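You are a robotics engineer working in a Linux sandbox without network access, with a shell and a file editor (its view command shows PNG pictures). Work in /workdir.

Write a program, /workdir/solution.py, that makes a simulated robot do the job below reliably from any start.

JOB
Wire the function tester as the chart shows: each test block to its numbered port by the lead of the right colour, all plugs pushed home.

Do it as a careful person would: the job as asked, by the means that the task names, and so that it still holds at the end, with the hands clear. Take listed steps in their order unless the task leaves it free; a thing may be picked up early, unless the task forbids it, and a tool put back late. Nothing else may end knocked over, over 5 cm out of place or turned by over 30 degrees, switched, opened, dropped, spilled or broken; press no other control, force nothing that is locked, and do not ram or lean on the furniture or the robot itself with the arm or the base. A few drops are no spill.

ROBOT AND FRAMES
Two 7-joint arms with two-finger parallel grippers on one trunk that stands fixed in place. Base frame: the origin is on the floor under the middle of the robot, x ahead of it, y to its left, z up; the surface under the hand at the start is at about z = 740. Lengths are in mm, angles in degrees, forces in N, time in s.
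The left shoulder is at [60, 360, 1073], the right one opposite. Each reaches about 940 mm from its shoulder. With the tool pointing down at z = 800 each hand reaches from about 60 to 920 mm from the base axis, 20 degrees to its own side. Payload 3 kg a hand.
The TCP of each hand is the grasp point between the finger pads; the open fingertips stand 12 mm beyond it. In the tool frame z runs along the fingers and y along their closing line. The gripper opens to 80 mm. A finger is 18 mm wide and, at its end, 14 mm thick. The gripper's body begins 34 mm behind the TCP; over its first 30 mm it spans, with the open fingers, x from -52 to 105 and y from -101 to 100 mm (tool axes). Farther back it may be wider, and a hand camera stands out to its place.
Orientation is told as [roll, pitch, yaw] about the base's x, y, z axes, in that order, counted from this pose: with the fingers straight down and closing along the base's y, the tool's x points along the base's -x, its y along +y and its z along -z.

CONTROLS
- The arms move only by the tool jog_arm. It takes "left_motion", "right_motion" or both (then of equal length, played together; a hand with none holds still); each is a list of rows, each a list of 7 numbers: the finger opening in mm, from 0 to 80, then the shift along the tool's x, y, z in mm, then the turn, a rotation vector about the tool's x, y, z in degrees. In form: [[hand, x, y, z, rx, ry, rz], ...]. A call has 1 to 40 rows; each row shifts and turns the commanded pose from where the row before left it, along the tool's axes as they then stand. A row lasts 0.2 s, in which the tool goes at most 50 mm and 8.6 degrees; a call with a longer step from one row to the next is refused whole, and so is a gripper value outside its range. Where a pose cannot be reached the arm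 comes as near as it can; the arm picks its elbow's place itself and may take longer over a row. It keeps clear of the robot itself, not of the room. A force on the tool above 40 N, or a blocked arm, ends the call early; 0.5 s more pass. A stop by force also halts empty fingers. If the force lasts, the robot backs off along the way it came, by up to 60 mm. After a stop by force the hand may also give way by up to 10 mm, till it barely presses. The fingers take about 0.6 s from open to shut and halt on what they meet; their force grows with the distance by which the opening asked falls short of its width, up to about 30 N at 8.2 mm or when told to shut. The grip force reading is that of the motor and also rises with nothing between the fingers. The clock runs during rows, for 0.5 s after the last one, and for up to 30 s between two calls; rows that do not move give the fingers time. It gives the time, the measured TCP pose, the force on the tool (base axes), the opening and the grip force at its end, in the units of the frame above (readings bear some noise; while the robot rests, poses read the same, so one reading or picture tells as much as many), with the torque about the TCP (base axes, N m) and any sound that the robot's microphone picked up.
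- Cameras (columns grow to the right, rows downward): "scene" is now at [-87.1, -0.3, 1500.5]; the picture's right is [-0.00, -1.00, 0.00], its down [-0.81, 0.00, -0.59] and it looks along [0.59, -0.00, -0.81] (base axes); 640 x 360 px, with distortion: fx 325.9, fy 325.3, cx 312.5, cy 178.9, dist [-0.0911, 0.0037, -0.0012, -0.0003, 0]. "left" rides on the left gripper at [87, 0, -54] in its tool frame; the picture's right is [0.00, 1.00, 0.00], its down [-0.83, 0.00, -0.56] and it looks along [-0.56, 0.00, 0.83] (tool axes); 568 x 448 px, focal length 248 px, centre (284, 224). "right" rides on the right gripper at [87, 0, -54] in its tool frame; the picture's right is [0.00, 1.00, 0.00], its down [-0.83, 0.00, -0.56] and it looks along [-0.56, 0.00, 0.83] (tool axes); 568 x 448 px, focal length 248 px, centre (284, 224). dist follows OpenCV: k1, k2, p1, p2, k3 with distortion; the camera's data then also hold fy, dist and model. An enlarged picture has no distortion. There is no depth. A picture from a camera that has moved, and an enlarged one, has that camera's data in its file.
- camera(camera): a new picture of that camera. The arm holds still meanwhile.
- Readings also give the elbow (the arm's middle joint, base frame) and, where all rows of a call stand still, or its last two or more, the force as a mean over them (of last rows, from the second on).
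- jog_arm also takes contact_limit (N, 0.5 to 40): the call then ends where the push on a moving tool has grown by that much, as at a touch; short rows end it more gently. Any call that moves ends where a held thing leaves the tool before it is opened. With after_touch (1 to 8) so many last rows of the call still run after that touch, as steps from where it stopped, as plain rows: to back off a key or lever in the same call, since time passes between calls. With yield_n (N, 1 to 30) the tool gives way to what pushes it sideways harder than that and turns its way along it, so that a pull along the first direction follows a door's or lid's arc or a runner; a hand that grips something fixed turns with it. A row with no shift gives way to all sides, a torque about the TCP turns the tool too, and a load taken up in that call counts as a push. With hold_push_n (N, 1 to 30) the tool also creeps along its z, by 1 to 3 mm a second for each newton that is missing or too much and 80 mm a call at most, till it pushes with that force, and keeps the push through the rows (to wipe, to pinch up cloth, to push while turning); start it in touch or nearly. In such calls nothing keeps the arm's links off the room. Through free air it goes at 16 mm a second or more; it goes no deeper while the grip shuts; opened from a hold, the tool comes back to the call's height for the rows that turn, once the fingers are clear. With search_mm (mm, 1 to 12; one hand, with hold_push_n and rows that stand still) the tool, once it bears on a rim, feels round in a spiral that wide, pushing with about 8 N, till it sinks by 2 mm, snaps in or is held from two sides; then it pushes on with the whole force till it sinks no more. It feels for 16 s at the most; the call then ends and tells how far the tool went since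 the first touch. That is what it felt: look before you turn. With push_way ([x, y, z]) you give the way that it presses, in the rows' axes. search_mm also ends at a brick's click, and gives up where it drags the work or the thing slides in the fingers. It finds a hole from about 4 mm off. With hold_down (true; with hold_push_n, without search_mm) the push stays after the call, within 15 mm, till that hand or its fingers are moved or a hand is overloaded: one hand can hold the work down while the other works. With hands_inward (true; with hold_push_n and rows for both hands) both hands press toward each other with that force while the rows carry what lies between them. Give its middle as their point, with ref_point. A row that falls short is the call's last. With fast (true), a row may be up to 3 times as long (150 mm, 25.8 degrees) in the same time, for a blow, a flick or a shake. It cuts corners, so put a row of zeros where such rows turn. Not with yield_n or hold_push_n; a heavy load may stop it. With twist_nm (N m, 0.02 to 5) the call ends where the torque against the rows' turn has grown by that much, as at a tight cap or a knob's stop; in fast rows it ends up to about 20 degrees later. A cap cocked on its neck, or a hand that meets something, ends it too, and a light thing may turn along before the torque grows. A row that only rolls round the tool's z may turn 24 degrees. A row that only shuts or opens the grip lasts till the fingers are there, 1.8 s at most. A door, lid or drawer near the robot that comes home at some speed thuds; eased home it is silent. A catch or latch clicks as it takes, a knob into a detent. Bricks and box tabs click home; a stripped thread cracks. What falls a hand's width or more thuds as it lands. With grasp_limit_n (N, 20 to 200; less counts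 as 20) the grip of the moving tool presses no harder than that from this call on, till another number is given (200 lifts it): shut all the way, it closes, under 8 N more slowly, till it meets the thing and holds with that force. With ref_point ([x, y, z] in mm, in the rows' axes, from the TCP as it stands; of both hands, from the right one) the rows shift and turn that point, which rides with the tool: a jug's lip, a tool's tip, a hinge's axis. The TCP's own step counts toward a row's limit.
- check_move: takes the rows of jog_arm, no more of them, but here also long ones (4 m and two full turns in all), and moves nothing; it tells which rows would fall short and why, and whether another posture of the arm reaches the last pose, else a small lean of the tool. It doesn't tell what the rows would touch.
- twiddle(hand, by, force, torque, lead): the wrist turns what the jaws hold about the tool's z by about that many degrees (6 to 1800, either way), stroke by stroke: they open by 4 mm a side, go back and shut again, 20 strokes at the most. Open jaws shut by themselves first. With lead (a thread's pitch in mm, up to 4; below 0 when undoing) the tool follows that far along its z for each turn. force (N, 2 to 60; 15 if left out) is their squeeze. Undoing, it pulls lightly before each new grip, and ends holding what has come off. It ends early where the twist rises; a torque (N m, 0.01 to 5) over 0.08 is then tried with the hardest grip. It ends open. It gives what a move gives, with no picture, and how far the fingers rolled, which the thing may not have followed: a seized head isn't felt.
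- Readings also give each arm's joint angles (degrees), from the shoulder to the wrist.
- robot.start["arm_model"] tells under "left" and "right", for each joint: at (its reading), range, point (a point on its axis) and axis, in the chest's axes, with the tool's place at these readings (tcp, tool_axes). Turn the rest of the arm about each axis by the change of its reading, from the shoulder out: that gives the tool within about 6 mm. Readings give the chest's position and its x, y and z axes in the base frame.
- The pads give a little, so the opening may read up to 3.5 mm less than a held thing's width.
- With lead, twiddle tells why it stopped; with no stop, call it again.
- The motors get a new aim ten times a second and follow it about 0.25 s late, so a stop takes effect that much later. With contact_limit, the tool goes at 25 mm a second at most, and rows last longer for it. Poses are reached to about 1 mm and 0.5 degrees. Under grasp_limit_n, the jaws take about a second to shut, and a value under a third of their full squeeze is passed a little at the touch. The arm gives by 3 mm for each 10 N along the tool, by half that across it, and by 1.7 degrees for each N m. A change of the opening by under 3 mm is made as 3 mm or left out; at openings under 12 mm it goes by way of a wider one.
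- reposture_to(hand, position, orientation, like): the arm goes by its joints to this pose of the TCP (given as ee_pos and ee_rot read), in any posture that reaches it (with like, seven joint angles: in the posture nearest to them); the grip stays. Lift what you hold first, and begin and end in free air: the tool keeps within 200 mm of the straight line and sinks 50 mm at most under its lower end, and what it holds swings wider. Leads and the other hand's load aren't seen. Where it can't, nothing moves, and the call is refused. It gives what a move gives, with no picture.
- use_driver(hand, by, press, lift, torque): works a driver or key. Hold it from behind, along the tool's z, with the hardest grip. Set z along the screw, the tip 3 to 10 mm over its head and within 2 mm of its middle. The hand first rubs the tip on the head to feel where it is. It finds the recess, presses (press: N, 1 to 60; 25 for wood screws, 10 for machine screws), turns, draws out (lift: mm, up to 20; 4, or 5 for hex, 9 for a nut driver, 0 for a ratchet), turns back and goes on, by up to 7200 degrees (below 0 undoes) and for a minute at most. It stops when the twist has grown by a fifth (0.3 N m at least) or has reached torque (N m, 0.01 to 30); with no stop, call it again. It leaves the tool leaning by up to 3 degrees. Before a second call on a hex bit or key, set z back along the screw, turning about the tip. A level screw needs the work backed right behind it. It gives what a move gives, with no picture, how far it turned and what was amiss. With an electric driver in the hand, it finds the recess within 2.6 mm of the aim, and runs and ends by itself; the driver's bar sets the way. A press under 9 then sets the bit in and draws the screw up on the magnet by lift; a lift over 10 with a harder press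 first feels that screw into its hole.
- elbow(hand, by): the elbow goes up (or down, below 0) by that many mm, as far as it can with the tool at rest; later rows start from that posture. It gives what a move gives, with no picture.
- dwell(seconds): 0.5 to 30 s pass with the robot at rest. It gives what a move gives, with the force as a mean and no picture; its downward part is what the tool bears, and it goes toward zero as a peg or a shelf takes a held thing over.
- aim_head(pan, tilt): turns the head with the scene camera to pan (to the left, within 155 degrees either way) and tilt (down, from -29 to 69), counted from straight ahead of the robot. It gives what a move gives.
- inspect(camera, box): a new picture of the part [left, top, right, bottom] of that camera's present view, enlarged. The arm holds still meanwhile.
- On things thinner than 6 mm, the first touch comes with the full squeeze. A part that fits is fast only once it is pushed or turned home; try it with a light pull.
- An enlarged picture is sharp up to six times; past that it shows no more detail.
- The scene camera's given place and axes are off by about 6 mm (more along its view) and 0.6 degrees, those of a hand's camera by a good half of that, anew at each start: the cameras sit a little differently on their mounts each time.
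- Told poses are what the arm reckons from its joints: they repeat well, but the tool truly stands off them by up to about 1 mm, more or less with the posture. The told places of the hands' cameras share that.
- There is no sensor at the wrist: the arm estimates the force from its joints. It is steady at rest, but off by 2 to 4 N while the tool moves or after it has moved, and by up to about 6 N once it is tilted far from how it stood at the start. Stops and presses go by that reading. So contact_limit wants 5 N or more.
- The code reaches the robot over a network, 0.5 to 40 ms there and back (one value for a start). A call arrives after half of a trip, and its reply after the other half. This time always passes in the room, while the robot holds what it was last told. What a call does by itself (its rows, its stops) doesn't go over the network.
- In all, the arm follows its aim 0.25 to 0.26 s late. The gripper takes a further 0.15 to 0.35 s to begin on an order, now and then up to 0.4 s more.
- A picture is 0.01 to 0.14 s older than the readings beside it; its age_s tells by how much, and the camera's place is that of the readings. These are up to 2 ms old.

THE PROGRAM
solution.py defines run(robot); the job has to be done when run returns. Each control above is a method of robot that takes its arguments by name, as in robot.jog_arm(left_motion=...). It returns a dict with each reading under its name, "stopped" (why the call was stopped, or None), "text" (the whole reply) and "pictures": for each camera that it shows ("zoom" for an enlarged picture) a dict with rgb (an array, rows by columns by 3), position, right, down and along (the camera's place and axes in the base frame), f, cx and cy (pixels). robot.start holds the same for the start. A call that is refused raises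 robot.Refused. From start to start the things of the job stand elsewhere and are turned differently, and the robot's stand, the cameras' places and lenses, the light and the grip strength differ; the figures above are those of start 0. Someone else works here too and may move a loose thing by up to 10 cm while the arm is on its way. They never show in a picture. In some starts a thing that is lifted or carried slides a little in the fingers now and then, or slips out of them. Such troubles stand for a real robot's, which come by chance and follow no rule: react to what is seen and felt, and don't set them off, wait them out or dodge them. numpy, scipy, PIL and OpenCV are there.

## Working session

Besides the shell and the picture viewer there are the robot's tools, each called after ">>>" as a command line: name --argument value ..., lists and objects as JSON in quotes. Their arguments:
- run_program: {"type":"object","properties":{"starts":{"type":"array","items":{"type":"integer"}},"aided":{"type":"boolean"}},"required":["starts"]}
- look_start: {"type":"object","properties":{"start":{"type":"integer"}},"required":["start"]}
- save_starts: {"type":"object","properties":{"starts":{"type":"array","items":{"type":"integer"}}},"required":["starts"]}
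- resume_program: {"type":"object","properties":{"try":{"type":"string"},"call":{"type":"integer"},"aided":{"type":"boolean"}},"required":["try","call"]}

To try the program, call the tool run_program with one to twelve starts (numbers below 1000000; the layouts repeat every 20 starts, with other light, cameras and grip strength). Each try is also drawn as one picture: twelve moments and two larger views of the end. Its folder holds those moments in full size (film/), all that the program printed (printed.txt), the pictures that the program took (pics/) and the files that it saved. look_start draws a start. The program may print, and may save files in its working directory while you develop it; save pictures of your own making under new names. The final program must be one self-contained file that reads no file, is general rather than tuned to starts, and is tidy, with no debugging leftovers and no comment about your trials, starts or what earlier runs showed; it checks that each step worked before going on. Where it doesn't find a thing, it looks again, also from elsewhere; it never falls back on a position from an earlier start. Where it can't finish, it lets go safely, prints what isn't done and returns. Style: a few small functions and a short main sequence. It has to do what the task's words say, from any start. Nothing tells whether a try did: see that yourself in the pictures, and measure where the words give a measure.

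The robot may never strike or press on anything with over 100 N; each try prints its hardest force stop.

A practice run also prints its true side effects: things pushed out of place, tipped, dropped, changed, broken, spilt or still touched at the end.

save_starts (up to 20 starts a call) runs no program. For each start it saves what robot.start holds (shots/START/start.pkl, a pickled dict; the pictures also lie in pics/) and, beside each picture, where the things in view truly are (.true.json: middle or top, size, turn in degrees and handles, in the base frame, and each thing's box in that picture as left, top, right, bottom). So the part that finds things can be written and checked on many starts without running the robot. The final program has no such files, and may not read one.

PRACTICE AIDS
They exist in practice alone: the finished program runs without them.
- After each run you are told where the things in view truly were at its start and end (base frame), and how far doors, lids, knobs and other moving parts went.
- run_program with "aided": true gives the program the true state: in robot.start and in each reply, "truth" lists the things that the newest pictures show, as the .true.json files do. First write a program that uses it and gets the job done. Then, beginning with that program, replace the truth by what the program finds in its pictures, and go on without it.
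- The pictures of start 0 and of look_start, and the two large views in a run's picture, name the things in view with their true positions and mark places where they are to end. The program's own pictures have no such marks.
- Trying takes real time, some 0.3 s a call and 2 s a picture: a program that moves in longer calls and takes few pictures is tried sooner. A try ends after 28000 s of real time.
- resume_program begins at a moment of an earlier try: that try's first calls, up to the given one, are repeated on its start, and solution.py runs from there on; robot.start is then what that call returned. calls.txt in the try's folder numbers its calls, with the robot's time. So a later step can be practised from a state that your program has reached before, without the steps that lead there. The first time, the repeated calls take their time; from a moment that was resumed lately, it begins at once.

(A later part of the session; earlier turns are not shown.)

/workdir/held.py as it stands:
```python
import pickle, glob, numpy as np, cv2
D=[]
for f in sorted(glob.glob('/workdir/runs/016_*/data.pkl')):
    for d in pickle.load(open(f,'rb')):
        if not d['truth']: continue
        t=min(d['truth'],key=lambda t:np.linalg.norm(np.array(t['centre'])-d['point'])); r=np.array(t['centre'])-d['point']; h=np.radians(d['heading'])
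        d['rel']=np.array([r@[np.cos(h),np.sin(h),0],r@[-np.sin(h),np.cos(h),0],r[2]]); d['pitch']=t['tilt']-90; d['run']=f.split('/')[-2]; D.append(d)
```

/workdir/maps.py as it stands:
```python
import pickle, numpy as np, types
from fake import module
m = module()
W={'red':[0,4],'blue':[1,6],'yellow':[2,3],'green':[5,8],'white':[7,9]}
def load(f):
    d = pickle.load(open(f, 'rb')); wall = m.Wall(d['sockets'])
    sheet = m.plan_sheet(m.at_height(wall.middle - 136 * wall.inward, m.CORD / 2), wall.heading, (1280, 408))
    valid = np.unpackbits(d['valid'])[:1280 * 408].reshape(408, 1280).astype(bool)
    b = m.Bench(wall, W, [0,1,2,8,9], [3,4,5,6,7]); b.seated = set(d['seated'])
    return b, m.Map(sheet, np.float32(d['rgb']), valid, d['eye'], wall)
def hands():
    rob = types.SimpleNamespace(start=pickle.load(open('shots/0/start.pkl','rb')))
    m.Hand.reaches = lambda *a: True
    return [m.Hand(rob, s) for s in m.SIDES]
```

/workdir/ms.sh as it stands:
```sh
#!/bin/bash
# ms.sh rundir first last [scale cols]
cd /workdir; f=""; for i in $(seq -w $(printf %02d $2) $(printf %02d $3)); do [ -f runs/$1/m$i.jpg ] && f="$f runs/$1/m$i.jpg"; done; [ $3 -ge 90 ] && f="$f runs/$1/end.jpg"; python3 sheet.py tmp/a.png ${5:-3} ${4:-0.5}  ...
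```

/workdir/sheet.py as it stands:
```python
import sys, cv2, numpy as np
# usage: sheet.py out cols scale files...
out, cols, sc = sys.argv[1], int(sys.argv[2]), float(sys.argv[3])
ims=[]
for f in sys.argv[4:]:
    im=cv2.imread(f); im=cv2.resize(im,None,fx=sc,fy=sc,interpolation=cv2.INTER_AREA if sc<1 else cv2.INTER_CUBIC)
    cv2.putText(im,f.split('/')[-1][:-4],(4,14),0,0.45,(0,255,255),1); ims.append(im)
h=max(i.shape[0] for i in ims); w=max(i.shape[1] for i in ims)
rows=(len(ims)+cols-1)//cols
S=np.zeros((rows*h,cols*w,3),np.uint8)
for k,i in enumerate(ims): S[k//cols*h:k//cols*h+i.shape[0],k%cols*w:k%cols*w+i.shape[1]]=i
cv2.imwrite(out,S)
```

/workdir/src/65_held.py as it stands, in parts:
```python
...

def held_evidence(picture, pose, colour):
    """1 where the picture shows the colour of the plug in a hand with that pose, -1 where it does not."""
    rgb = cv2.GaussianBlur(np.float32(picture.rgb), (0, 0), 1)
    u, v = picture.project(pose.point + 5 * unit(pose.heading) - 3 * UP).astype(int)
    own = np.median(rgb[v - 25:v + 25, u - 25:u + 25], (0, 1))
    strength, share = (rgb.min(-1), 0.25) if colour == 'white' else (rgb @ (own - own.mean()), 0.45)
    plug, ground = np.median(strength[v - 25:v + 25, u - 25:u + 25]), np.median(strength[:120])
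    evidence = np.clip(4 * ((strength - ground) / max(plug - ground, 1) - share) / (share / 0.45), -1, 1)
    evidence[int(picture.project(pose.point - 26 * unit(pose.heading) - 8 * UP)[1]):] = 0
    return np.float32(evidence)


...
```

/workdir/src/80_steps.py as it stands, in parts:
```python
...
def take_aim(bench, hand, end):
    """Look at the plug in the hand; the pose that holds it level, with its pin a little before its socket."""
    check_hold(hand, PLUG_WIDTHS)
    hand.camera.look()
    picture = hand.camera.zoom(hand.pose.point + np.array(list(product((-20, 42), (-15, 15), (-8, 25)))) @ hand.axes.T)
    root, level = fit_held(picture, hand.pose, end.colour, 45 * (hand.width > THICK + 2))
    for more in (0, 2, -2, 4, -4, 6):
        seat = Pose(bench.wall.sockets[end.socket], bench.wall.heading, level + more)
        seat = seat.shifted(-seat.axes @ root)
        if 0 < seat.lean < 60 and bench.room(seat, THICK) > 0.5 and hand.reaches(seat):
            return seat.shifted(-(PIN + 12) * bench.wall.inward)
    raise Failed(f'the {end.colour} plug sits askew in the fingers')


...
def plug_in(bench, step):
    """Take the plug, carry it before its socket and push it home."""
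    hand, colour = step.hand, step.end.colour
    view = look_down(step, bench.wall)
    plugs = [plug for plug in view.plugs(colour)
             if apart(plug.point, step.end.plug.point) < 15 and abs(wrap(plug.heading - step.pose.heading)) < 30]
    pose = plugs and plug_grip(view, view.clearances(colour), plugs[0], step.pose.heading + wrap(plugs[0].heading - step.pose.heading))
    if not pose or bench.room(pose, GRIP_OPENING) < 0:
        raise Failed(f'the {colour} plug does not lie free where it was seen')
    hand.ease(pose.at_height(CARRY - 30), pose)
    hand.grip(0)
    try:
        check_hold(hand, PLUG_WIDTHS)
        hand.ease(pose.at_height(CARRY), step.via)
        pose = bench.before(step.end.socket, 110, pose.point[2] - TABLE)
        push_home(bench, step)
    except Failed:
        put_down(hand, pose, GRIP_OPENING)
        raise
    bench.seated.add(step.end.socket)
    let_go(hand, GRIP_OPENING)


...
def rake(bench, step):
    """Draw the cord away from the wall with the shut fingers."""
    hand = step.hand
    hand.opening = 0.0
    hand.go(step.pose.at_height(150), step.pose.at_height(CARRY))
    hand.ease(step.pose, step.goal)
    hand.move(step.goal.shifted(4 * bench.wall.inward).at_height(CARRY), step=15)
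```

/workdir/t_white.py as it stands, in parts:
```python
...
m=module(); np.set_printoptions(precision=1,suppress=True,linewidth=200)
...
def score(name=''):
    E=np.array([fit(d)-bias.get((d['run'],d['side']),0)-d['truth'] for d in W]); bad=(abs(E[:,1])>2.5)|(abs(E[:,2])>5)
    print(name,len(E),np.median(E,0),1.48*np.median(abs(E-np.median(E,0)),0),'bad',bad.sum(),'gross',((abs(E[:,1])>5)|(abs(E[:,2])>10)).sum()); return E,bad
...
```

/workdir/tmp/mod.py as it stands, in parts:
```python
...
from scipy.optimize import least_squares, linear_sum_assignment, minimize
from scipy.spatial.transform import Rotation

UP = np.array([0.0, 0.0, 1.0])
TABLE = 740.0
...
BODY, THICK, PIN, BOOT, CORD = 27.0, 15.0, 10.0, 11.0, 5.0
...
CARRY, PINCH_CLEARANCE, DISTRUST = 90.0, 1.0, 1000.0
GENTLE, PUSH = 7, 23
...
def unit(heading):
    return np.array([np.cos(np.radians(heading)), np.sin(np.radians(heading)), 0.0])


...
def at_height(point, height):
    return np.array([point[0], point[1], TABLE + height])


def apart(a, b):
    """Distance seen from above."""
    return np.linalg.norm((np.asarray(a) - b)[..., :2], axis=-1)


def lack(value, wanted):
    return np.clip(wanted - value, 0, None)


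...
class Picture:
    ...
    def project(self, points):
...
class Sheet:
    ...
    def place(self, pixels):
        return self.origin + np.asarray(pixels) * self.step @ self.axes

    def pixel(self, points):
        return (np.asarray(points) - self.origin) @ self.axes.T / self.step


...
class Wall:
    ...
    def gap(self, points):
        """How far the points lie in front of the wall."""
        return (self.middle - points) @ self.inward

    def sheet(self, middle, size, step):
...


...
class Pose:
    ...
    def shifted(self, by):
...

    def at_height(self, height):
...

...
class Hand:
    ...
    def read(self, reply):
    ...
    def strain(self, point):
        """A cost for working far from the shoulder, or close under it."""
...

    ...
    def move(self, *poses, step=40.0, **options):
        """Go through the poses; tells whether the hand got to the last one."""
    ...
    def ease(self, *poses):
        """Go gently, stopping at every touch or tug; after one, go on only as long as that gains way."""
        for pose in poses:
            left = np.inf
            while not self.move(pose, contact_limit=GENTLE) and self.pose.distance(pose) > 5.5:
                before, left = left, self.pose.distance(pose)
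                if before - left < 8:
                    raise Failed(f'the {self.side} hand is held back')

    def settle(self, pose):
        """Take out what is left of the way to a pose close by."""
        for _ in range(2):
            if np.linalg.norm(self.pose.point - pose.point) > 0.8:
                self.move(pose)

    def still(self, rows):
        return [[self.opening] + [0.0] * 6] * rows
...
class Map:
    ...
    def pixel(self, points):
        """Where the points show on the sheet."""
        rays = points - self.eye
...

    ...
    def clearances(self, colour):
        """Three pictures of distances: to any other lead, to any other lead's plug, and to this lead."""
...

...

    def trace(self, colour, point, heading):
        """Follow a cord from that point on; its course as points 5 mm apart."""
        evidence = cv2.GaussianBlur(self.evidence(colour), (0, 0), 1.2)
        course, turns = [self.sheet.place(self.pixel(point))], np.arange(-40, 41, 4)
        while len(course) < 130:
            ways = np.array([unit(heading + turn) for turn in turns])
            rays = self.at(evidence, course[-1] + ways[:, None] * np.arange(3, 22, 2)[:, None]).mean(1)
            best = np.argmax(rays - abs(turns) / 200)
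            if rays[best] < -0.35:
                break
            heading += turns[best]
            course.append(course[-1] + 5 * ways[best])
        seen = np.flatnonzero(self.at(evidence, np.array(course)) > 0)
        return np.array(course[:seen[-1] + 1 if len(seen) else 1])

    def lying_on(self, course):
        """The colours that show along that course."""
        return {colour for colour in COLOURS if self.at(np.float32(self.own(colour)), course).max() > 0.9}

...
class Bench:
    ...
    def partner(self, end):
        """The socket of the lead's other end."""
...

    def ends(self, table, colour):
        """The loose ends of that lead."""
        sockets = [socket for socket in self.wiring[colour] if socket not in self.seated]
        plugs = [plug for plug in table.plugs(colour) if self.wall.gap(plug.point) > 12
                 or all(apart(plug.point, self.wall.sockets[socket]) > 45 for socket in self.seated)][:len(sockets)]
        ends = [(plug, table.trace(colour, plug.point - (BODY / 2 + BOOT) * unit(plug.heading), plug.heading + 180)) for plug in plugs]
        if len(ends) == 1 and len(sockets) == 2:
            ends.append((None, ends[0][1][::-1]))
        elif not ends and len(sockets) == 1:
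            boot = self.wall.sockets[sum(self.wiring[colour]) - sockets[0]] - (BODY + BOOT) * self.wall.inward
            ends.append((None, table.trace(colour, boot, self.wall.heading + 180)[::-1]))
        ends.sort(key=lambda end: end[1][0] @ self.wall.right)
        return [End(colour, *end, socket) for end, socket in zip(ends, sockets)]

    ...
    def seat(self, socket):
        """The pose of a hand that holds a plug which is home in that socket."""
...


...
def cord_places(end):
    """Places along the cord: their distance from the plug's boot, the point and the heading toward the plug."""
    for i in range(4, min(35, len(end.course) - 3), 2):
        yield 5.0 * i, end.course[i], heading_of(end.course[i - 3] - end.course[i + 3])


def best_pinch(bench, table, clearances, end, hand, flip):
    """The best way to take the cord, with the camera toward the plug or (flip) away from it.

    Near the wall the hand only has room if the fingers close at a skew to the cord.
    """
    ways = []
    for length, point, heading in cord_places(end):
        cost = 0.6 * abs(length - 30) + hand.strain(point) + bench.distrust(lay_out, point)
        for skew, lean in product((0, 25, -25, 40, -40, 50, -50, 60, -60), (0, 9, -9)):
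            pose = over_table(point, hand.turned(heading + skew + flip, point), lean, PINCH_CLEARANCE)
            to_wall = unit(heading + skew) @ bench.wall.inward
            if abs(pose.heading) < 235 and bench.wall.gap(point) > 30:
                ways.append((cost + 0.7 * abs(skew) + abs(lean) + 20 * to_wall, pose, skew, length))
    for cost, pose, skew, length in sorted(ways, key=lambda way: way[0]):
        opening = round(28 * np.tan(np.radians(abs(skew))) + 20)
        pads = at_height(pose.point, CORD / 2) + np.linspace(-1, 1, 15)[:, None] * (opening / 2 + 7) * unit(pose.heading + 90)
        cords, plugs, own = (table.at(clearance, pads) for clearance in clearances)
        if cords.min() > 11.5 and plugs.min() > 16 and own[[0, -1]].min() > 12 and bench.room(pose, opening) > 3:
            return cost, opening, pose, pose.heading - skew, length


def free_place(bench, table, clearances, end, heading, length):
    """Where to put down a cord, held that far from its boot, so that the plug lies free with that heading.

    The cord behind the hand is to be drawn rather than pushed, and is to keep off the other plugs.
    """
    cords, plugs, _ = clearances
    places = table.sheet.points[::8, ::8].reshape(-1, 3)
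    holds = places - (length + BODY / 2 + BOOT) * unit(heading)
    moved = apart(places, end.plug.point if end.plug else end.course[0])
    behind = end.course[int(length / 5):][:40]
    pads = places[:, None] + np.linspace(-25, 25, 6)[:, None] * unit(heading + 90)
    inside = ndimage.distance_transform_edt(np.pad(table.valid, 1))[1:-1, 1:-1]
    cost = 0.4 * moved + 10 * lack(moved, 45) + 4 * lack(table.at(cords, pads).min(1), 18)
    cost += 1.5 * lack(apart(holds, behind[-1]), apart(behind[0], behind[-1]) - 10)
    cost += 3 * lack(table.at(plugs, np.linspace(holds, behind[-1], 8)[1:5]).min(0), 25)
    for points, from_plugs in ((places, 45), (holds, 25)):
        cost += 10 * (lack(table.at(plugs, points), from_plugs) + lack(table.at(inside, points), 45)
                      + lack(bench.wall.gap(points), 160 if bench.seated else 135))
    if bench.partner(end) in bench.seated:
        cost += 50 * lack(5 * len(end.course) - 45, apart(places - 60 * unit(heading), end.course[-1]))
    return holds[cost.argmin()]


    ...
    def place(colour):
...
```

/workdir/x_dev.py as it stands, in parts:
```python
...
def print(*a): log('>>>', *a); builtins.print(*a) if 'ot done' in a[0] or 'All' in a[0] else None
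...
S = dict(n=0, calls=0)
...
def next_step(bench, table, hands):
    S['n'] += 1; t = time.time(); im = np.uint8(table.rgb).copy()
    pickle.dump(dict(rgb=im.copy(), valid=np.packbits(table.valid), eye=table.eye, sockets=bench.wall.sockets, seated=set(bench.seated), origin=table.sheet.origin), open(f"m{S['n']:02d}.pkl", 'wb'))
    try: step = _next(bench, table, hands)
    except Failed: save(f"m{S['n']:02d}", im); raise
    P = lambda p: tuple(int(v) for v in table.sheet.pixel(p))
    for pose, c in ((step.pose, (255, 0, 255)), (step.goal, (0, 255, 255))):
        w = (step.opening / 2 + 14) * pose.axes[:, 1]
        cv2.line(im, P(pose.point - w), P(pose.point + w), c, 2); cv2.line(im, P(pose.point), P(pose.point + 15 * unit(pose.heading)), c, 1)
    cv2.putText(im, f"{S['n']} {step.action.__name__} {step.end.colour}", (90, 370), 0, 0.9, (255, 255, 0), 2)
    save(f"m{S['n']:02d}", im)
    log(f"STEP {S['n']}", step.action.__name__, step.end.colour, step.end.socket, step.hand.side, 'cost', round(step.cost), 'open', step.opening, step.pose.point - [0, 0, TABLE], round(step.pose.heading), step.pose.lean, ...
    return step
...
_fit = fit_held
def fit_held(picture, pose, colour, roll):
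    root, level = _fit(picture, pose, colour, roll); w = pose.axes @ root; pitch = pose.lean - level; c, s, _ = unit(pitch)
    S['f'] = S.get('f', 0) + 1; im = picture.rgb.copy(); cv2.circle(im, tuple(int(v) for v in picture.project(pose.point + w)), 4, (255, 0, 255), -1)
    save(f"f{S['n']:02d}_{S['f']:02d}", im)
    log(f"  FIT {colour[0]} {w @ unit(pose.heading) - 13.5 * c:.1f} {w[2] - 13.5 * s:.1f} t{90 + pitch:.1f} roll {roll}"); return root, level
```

```bash
cd /workdir && cat > t_w1.py <<'EOF'
import t_white
from t_white import *
def make(sig,share,gain,top):
  def ev(picture,pose,colour):
    rgb = cv2.GaussianBlur(np.float32(picture.rgb), (0, 0), sig)
    u, v = picture.project(pose.point + 5 * m.unit(pose.heading) - 3 * m.UP).astype(int)
    tint=rgb/np.median(rgb[:120],(0,1)); tint-=tint.mean(-1,keepdims=True)
    own=np.median(tint[v - 25:v + 25, u - 25:u + 25],(0,1)); s=tint@own/(own@own)
    e=np.where(s<top,np.clip(gain*(s-share),-1,1),-1)
    e[int(picture.project(pose.point - 26 * m.unit(pose.heading) - 8 * m.UP)[1]):] = 0
    return np.float32(e)
  return ev
Wh=list(W); Co=[d for d in D+D16 if d['colour']!='white']
for a in [(1.5,.5,4,4),(1.5,.55,4,3),(1.2,.5,3,3)]:
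    m.held_evidence=make(*a); t_white.W=Wh; E,bad=score(a); print([(Wh[i]['run'][9:],Wh[i]['truth'],E[i]) for i in np.flatnonzero(bad)][:6]); t_white.W=Co; score('col')
EOF
python3 t_w1.py | sed 's/array//g'
```

```text
(1.5, 0.5, 4, 4) 151 [ 1.2  0.8 -1.3] [0.8 0.9 1.2] bad 2 gross 0
[('102', ([ 10.1, -12.3, 100. ]), ([ 1. ,  3.1, -0.6])), ('111', ([ 4.7,  2. , 51. ]), ([2.5, 1. , 7.3]))]
col 109 [ 0.2 -0.2 -0.9] [1.2 0.9 1.2] bad 3 gross 0
(1.5, 0.55, 4, 3) 151 [ 0.7  0.3 -1.1] [0.8 0.9 1.1] bad 1 gross 0
[('111', ([ 4.7,  2. , 51. ]), ([2.2, 0.6, 7.4]))]
col 109 [-0.2 -0.8 -0.8] [1.1 0.9 1. ] bad 4 gross 0
(1.2, 0.5, 3, 3) 151 [ 1.2  0.8 -1.1] [0.7 0.8 1. ] bad 2 gross 0
[('102', ([ 10.1, -12.3, 100. ]), ([ 0.7,  2.6, -0.5])), ('111', ([ 4.7,  2. , 51. ]), ([2.4, 1. , 7.3]))]
col 109 [ 0.2 -0.1 -0.8] [1.  0.9 1.1] bad 2 gross 0
```

```bash
cd /workdir && python3 - <<'EOF'
p='/workdir/src/65_held.py'; s=open(p).read()
a=s.index('def held_evidence'); b=s.index('def fit_held')
s=s[:a]+'''def held_evidence(picture, pose):
    """1 where the picture shows the tint of the plug in a hand with that pose, -1 where it does not.

    The tint is counted from the table's, so that even a white plug in the hand's shadow has one.
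    """
    tint = cv2.GaussianBlur(np.float32(picture.rgb), (0, 0), 1.3) / np.median(picture.rgb[:120], (0, 1))
    tint -= tint.mean(-1, keepdims=True)
    u, v = picture.project(pose.point + 5 * unit(pose.heading) - 3 * UP).astype(int)
    own = np.median(tint[v - 25:v + 25, u - 25:u + 25], (0, 1))
    share = tint @ own / (own @ own + 1e-6)
    evidence = np.float32(np.where(share < 3, np.clip(3 * (share - 0.52), -1, 1), -1))
    evidence[int(picture.project(pose.point - 26 * unit(pose.heading) - 8 * UP)[1]):] = 0
    return evidence


'''+s[b:]
s=s.replace("fit_held(picture, pose, colour, roll)","fit_held(picture, pose, roll)").replace("held_evidence(picture, pose, colour)","held_evidence(picture, pose)")
open(p,'w').write(s)
p='/workdir/src/80_steps.py'; s=open(p).read(); s=s.replace("hand.pose, end.colour, 45","hand.pose, 45"); open(p,'w').write(s)
p='/workdir/x_dev.py'; s=open(p).read(); s=s.replace("pose, colour, roll)","pose, roll)").replace("FIT {colour[0]}","FIT {S['c'][0]}").replace("    P = lambda p:","    S['c'] = step.end.colour\n    P = lambda p:"); open(p,'w').write(s)
EOF
for a in "7 55" "119 12" "119 28" "109 1"; do set -- $a; W=190 ./stp.sh 017_start$1 $2 | grep -B2 -E "STEP|passed its" | grep -v '^--' | tail -4; done; echo; W=190 ./stp.sh 017_start100 13;  grep -h -m1 'passed its' runs/017_start109/calls.txt | cut -c1-400
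```

```text
STEP 55 plug_in white 9 right cost 4351 open 28 [ 516. -406.4 15.4] -48 15.0 -> [ 605.7 -409.3 48. ] 0 gap 107 0.3s
 2049s r 1 [ 559.3 -408.8 15.3] 0 35 w 14.8 F [-0.5 1.3 14.1] [ -76 57 54 133 -141 28 -88] HELD w 5.7 -1.2 -1.3 t88
 2050s r 1 [ 559.3 -408.8 15.2] 0 35 w 14.8 F [-7.2 1. 28.5] [ -75 57 54 133 -141 28 -88] HELD w 5.7 -1.2 -1.2 t88
 2051s r 20 c23 [ 560.5 -409.4 15.5] 0 34 w 14.8 F [ 2.6 -2.3 4.8] [ -75 57 53 133 -140 28 -89] stop 4 (right hand): passed its limit at 47 N (the HELD w 5.5 -0.6 -1.5 t87
STEP 12 plug_in white 7 left cost 226 open 28 [409.3 197.9 19.9] 85 15.0 -> [555.5 -69.6 48. ] 0 gap 163 0.7s
 487s l 1 c7 [409.3 193.2 59.3] 88 15 w 28.2 F [-0.3 -1.3 3. ] [ 22 12 3 151 -33 26 -33] 
 489s l 1 c7 [409.3 193.8 20.3] 89 15 w 28.2 F [0.4 0. 3.6] [ 24 20 0 149 -39 21 -28] 
 490s l 3 [410.9 192.1 24.4] 89 15 w 15.3 F [ 2.7 -0.6 8.8] [ 24 19 1 148 -38 22 -28] stop 1 (left hand): passed its limit at 40 N (the HELD w 21.8 4.4 -15.4 t96
STEP 28 lay_out white 7 right cost 65 open 20 [414.9 -74.3 13. ] 14 0 -> [384.6 -76.8 16. ] 64 gap 158 0.6s
 1286s r 9 [414.4 -74.8 89.2] 14 0 w 20.4 F [-1.5 -2.6 0.8] [ 59 13 -19 145 11 22 -163] 
 1287s r 1 c7 [414.7 -73.1 60.8] 14 0 w 20.4 F [ 0.5 -2.4 1.9] [ 57 18 -15 144 15 17 -166] 
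 1290s r 2 c7 [414.5 -73.4 12.7] 14 0 w 20.4 F [-0.7 -1.4 0.1] [ 51 26 -8 142 19 11 -170] stop 2 (right hand): passed its limit at 40 N (the 
STEP 1 lay_out red 0 left cost 58 open 53 [429.5 218.3 13. ] 144 0 -> [333.6 288. 16. ] 90 gap 92 3.4s
 53s l 12 [428.1 218.1 88.3] 143 0 w 53.1 F [ 0.4 -0.2 -1.1] [ -5 6 24 156 -10 17 -8] 
 55s l 1 c7 [428.7 217.3 60.8] 143 0 w 53.1 F [-0.6 -1.1 -0.5] [ -1 12 18 155 -19 13 -1] 
 58s l 2 c7 [428.2 215.7 12.6] 143 0 w 53.1 F [ 0.2 -0.4 -0.5] [ 5 22 8 151 -31 6 8] stop 2 (left hand): passed its limit at 40 N (the 

STEP 13 lay_out green 5 left cost 65 open 20 [377.8 66.8 13. ] 97 0 -> [358.6 77.3 16. ] 90 gap 145 0.9s
 469s l 15 [376.6 66.8 91.5] 97 0 w 20.1 F [ 0.2 0.9 -0.7] [ 33 9 8 150 -3 20 -37] 
 470s l 1 c7 [371.3 66.4 59.9] 97 0 w 20.1 F [ 0.5 -1.8 0.6] [ 35 15 6 150 -7 14 -34] 
 473s l 2 c7 [370.3 65.9 13. ] 97 0 w 20.1 F [-0.4 -1.2 0.6] [ 38 24 3 147 -10 8 -31] 
 474s l 3 [370.3 65.9 13. ] 97 0 w 2.4 F [-0.4 -1.2 0.8] [ 38 24 3 147 -10 8 -31] 
 478s l 2 c7 [371.1 65.6 89.7] 97 0 w 2.4 F [ 0.2 -1.8 -0.7] [ 33 9 9 150 -4 20 -36] 
 480s l 2 c7 [359.2 111.8 105.4] 90 0 w 2.4 F [ 1. -2. -0.3] [ 29 2 9 158 0 19 -49] heard: pop 
 485s l 3 c7 [358.3 78. 16.4] 90 0 w 2.4 F [-1.3 -1.4 1.6] [ 37 22 3 151 -10 6 -38] 
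 486s l 3 [358.4 78.1 16.4] 90 0 w 24.3 F [-1. -1. 1.8] [ 37 22 3 150 -11 7 -38] 
 487s l 2 [358.7 77.9 40.7] 90 0 w 24.3 F [ 0.8 -1. -0.3] [ 35 17 5 152 -9 10 -39] 
 489s l 3 [358.7 77.2 41.4] 90 0 w 80.1 F [ 0.1 -1.6 -0.2] [ 35 17 5 152 -9 10 -39] 
 491s l 6 [358.3 77.7 149.7] 90 0 w 80.1 F [ 1.1 -2.2 -1.4] [ 31 -3 11 154 1 28 -47] 
 494s l 13 [380.4 539.1 320.2] 180 0 w 80.1 F [-0.2 -2.6 0.7] [-15 -32 -13 151 -7 60 -22] 
 empty [0, 1, 2, 3, 4, 5, 6, 7, 8, 9] GAPS {}
 unreach right [463.6 601.5 755.4] -145 15.0 [505.7 19.5 788. ] 0 right hand would fall short: row 6, 7, 8, 9, 10, 11, 12 (row 6: the arm is stretched; short by 9.0 mm and 0.0 degrees; anoth
```

```bash
cd /workdir && grep -h GAPS runs/017_start119/log.txt | sed 's/.*GAPS//' | uniq | head -20 | cut -c1-120; python3 sheet.py tmp/a.png 2 0.7 runs/017_start102/m28.jpg runs/017_start115/m22.jpg runs/017_start100/m13.jpg runs/017_start111/m31.jpg runs/017_start119/m12.jpg runs/017_start119/m28.jpg; tail -5 runs/017_start115/log.txt | cut -c1-330
```

```text
 {}
 {8: 14.8}
 {5: 14.3, 8: 14.8}
 {3: 14.1, 5: 14.3, 8: 14.8}
 {2: 13.8, 3: 14.1, 5: 14.3, 8: 14.8}
 {2: 13.8, 3: 14.1, 4: 14.2, 5: 14.3, 8: 14.8}
 {0: 13.4, 2: 13.8, 3: 14.1, 4: 14.2, 5: 14.3, 8: 14.8}
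 {0: 13.4, 2: 13.8, 3: 14.1, 4: 14.2, 5: 14.3, 6: 14.4, 8: 14.8}
 {0: 13.4, 1: 13.6, 2: 13.8, 3: 14.1, 4: 14.2, 5: 14.3, 6: 14.4, 8: 14.8}
 {0: 13.4, 1: 13.6, 2: 13.8, 3: 14.1, 4: 14.2, 5: 14.3, 6: 14.4, 8: 14.8, 9: 15.1}
   932s l 4  [501.9 359.1 150.3] 0 16 w 79.9 F [-1.2  0.7  0.5] [ -54    0   55  158    5    6 -184]  
   936s l 18  [406.2 501.1 283.5] 141 3 w 79.9 F [-1.4  1.1 -0.6] [-74 -41  51 150  31  63 -86]  
   938s l 5  [379.5 539.8 320.9] 180 0 w 79.9 F [-0.6  0.9 -0.5] [-83 -48  48 149  35  71 -59]  
  empty [7] GAPS {0: 15.5, 1: 15.3, 2: 15.1, 3: 15.0, 4: 14.9, 5: 14.8, 6: 14.8, 8: 14.5, 9: 14.3}
>>> Not done: no hand can get at a loose lead.
```

View /workdir/tmp/a.png

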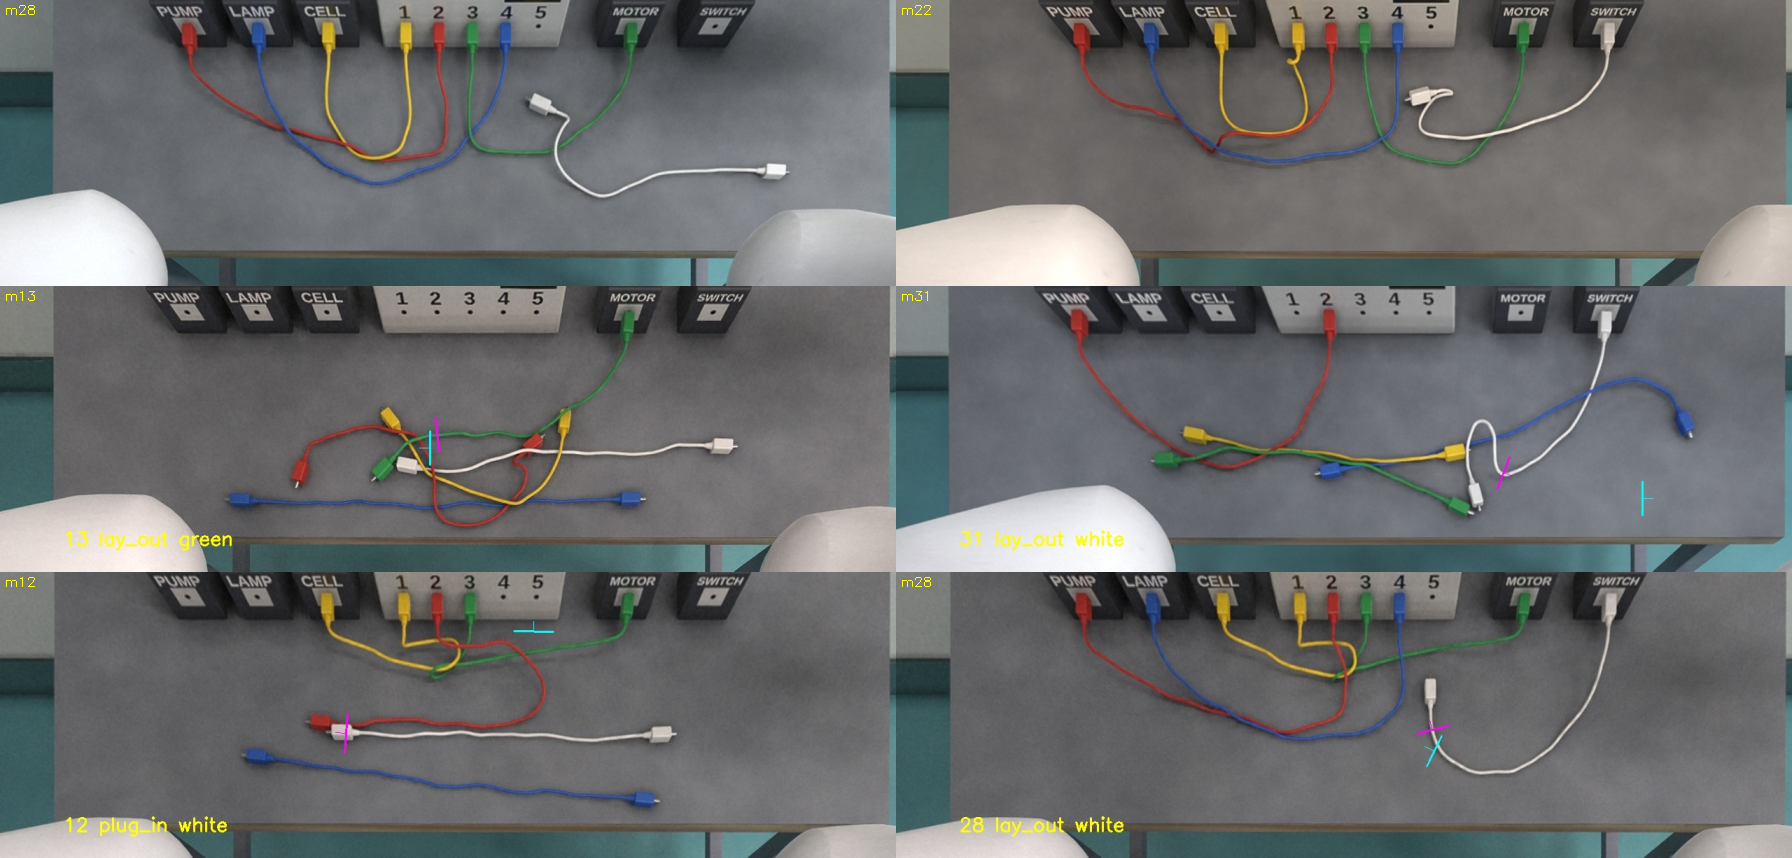

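```bash
cd /workdir && tail -4 runs/017_start102/log.txt | cut -c1-300; cat > t_dbg.py <<'EOF'
import sys
from maps import *
np.set_printoptions(precision=0,suppress=True,linewidth=200)
b,t=load(sys.argv[1]); H=hands(); print(b.seated)
for c in m.COLOURS:
    for e in b.ends(t,c):
        cl=t.clearances(c); print(c,e.socket,e.plug and (e.plug.point,round(e.plug.heading),round(b.wall.gap(e.plug.point))),len(e.course)*5)
        for k in (m.plugging_steps,m.laying_steps,m.raking_steps):
            for h in H:
                for s in list(k(b,t,cl,e,h))[:2]: print('   ',s.action.__name__,h.side,round(s.cost),s.opening,s.pose.point,round(s.pose.heading),s.goal.point,round(s.goal.heading))
EOF
python3 t_dbg.py runs/017_start102/m28.pkl; python3 t_dbg.py runs/017_start115/m22.pkl; ./ms.sh 017_start100 1 12 0.5 3
```

```text
   1062s r 6  [ 349.1 -406.   150. ] -90 0 w 79.6 F [-0.6  0.3 -2.1] [ -61  -45   69  170   61   49 -139]  
   1065s r 12  [ 378.7 -541.   319.7] -180 0 w 79.6 F [0.2 0.1 0.6] [-94 -59  55 147  45  80 -68]  
  empty [7, 9] GAPS {0: 13.2, 1: 13.3, 2: 13.3, 3: 13.4, 4: 13.5, 5: 13.5, 6: 13.6, 8: 13.7}
>>> Not done: no hand can get at a loose lead.
{0, 1, 2, 3, 4, 5, 6, 8}
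white 7 (array([ 437., -128.,  748.]), 67, 84) 20
white 9 None 20
{0, 1, 2, 3, 4, 5, 6, 8, 9}
white 7 (array([449.,  -8., 748.]), 108, 73) 20
```

View /workdir/tmp/a.png

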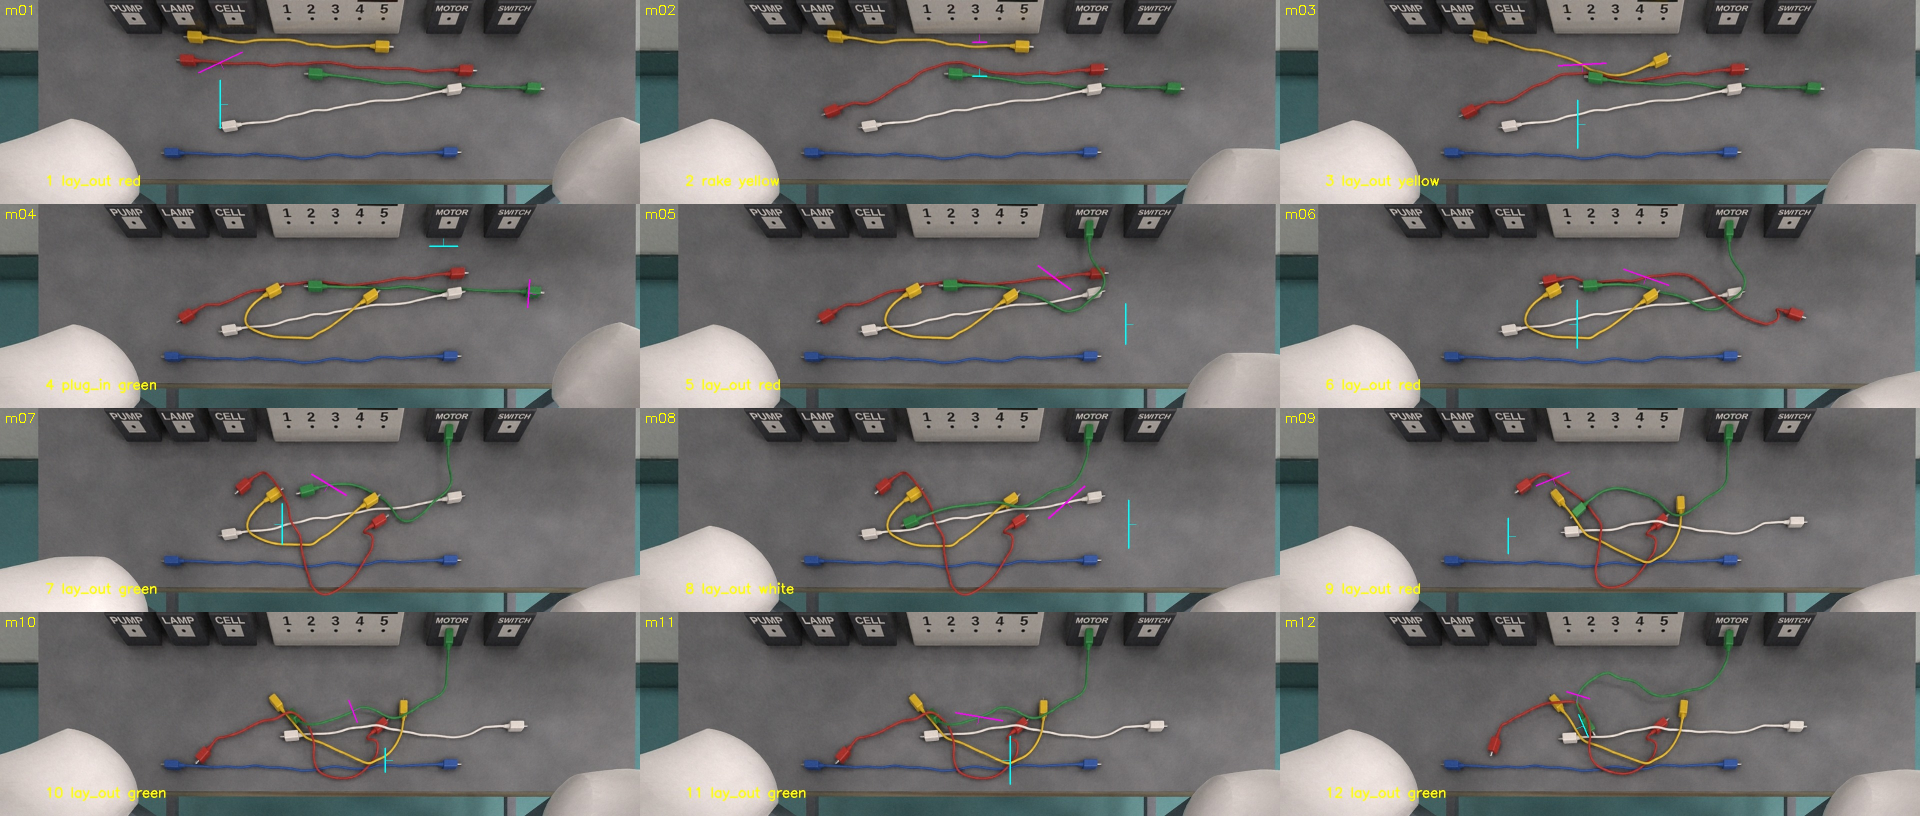

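```bash
cd /workdir && cat > ed.py <<'EOF'
def edit(name, *pairs):
    p=f'/workdir/src/{name}.py' if name[0].isdigit() else f'/workdir/{name}'; s=open(p).read()
    for a,b in pairs:
        assert s.count(a)==1,(name,a,s.count(a))
        s=s.replace(a,b)
    open(p,'w').write(s)
def swap(name, start, stop, new):
    p=f'/workdir/src/{name}.py'; s=open(p).read(); a=s.index(start); b=s.index(stop,a+1) if stop else len(s)
    open(p,'w').write(s[:a]+new+s[b:])
EOF
python3 - <<'EOF'
from ed import *
edit('10_head', ("from scipy.spatial.transform","from scipy.sparse import coo_matrix, csgraph\nfrom scipy.spatial import KDTree\nfrom scipy.spatial.transform"))
swap('60_map','    def trace(','    def lying_on(','''    def trace(self, colour, point):
        """Follow a cord from that point to its far end, also under other leads; its course as points 5 mm apart."""
        off = cv2.distanceTransform(np.uint8(~self.own(colour)), cv2.DIST_L2, 5)
        covered = cv2.dilate(self.evidence(colour), np.ones((7, 7))) > -1
        nodes = 2 * np.argwhere((off < np.where(covered, 40, 6))[::2, ::2])[:, ::-1]
        toll = 1 / (cv2.GaussianBlur(np.float32(self.own(colour)), (0, 0), 2)[nodes[:, 1], nodes[:, 0]] + 0.1)
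        a, b = KDTree(nodes).query_pairs(3, output_type='ndarray').T
        graph = coo_matrix((apart(nodes[a], nodes[b]) * (toll[a] + toll[b]), (a, b)), (len(nodes),) * 2)
        far, before = csgraph.dijkstra(graph, False, apart(nodes, self.pixel(point)).argmin(), True)
        path = [np.where(np.isfinite(far) & (toll < 2), far, 0).argmax()]
        while before[path[-1]] >= 0:
            path.append(before[path[-1]])
        course = ndimage.uniform_filter1d(self.sheet.place(nodes[path[::-1]]), 5, axis=0, mode='nearest')
        run = np.cumsum([0, *apart(course[1:], course[:-1])])
        return np.column_stack([np.interp(np.arange(0, run[-1] + 1, 5), run, axis) for axis in course.T])

''')
edit('70_plan',
 ("table.trace(colour, plug.point - (BODY / 2 + BOOT) * unit(plug.heading), plug.heading + 180))","table.trace(colour, plug.point - (BODY / 2 + BOOT) * unit(plug.heading)))"),
 ('''        elif not ends and len(sockets) == 1:
            boot = self.wall.sockets[sum(self.wiring[colour]) - sockets[0]] - (BODY + BOOT) * self.wall.inward
            ends.append((None, table.trace(colour, boot, self.wall.heading + 180)[::-1]))''',
  '''        elif not ends and len(sockets) == 1 and table.own(colour).any():
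            ends.append((None, table.trace(colour, self.wall.sockets[sum(self.wiring[colour]) - sockets[0]])[::-1]))'''),
 ("range(4, min(35, len(end.course) - 3), 2)","range(3, min(45, len(end.course) - 10), 2)"),
 ("cost = 0.6 * abs(length - 30) + hand.strain(point)","cost = 0.6 * abs(length - 30) + lack(80, length) + hand.strain(point)"),
 ("        opening = round(28 * np.tan(np.radians(abs(skew))) + 20)\n","        cos, sin, _ = unit(abs(skew))\n        opening = round(2 * (7 + 9 * sin) / cos)\n"),
 ("own[[0, -1]].min() > 12","own[[0, -1]].min() > 10.5"),
 ('''        cost += 50 * lack(5 * len(end.course) - 45, apart(places - 60 * unit(heading), end.course[-1]))''',
  '''        boot = bench.wall.sockets[bench.partner(end)] - (BODY + BOOT) * bench.wall.inward
        cost += 50 * lack(5 * len(end.course) - length - 85, np.maximum(apart(holds, boot), apart(places - 60 * unit(heading), boot)))'''))
edit('40_hand',
 ('''                self.move(pose)

    def still''','''                self.move(pose, contact_limit=GENTLE)

    def lower(self, pose):
        """Come down onto the table; the fingers may come to rest on a cord a little short of the pose."""
        self.ease(pose.at_height(CARRY - 25), pose.shifted(4 * UP))
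        self.move(pose, step=1.5, contact_limit=GENTLE)

    def still'''))
s=open('src/80_steps.py').read(); s=s.replace("hand.ease(pose.at_height(CARRY - 30), pose)","hand.lower(pose)").replace("    hand.ease(step.pose, step.goal)","    hand.lower(step.pose)\n    hand.ease(step.goal)").replace("if 0 < seat.lean < 60 and bench","if 0 < seat.lean < 60 and seat.point[2] > TABLE + 28 and bench"); open('src/80_steps.py','w').write(s)
EOF
python3 t_dbg.py runs/017_start102/m28.pkl; python3 t_dbg.py runs/017_start115/m22.pkl
cat > t_tr.py <<'EOF'
import sys,cv2,time
from maps import *
ims=[]
for f in sys.argv[1:]:
    b,t=load(f'runs/{f}.pkl'); im=np.uint8(t.rgb).copy(); im[~t.valid]//=2; t0=time.time()
    for c in m.COLOURS:
        for e in b.ends(t,c):
            P=np.int32(t.sheet.pixel(e.course[:45])); cv2.polylines(im,[P],False,(255,0,255),1); cv2.circle(im,tuple(map(int,P[0])),5,(0,255,255),1); cv2.drawMarker(im,tuple(map(int,t.sheet.pixel(e.course[-1]))),(0,0,0),0,12,2)
    ims.append(im[:,150:1130]); print(round(time.time()-t0,1),end=' ')
cv2.imwrite('tmp/a.png',np.vstack([np.hstack(ims[i:i+2]) for i in range(0,len(ims),2)])[:,:,::-1])
EOF
python3 t_tr.py 017_start102/m28 017_start115/m22 017_start100/m13 017_start111/m31 017_start100/m09 015_start7/m18; for s in 7 100 102 119 115 116 111 109; do grep -h GAPS runs/017_start$s/log.txt | python3 -c "
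import sys
G={}
for l in sys.stdin:
    for k,v in eval(l.split('GAPS')[1]).items(): G.setdefault(k,[]).append(v)
print({k:(v[0],max(v),v[-1]) for k,v in G.items() if max(v)-min(v)>.5})"; done
```

```text
{0, 1, 2, 3, 4, 5, 6, 8}
white 7 (array([ 437., -128.,  748.]), 67, 84) 440
    lay_out left 103 24 [ 414. -165.  753.] 16 [ 296. -142.  756.] 41
    lay_out left 144 24 [ 414. -165.  753.] 196 [ 296. -142.  756.] 221
    lay_out right 80 24 [ 414. -165.  753.] 16 [ 296. -142.  756.] 41
    lay_out right 80 24 [ 414. -165.  753.] -164 [ 296. -142.  756.] -139
white 9 None 440
    lay_out left 93 14 [ 348. -433.  753.] -90 [ 358. -455.  756.] -90
    lay_out left 93 14 [ 348. -433.  753.] 90 [ 358. -455.  756.] 90
    lay_out right 112 14 [ 348. -433.  753.] -90 [ 358. -455.  756.] -90
    lay_out right 243 33 [ 348. -433.  753.] -230 [ 358. -455.  756.] -270
{0, 1, 2, 3, 4, 5, 6, 8, 9}
white 7 (array([449.,  -8., 748.]), 108, 73) 390
    lay_out left 87 14 [400. -18. 753.] 64 [ 286. -318.  756.] 90
    lay_out left 113 14 [424.  -8. 753.] 164 [ 285. -121.  756.] 214
    lay_out right 84 14 [400. -18. 753.] 64 [ 286. -318.  756.] 90
    lay_out right 79 14 [424.  -8. 753.] -196 [ 285. -121.  756.] -146
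0.2 0.2 0.3 0.2 0.3 0.2 {8: (14.7, 15.7, 15.7)}
{8: (14.9, 17.9, 14.9)}
{}
{}
{}
{}
{9: (14.1, 17.1, 14.1)}
{}
```

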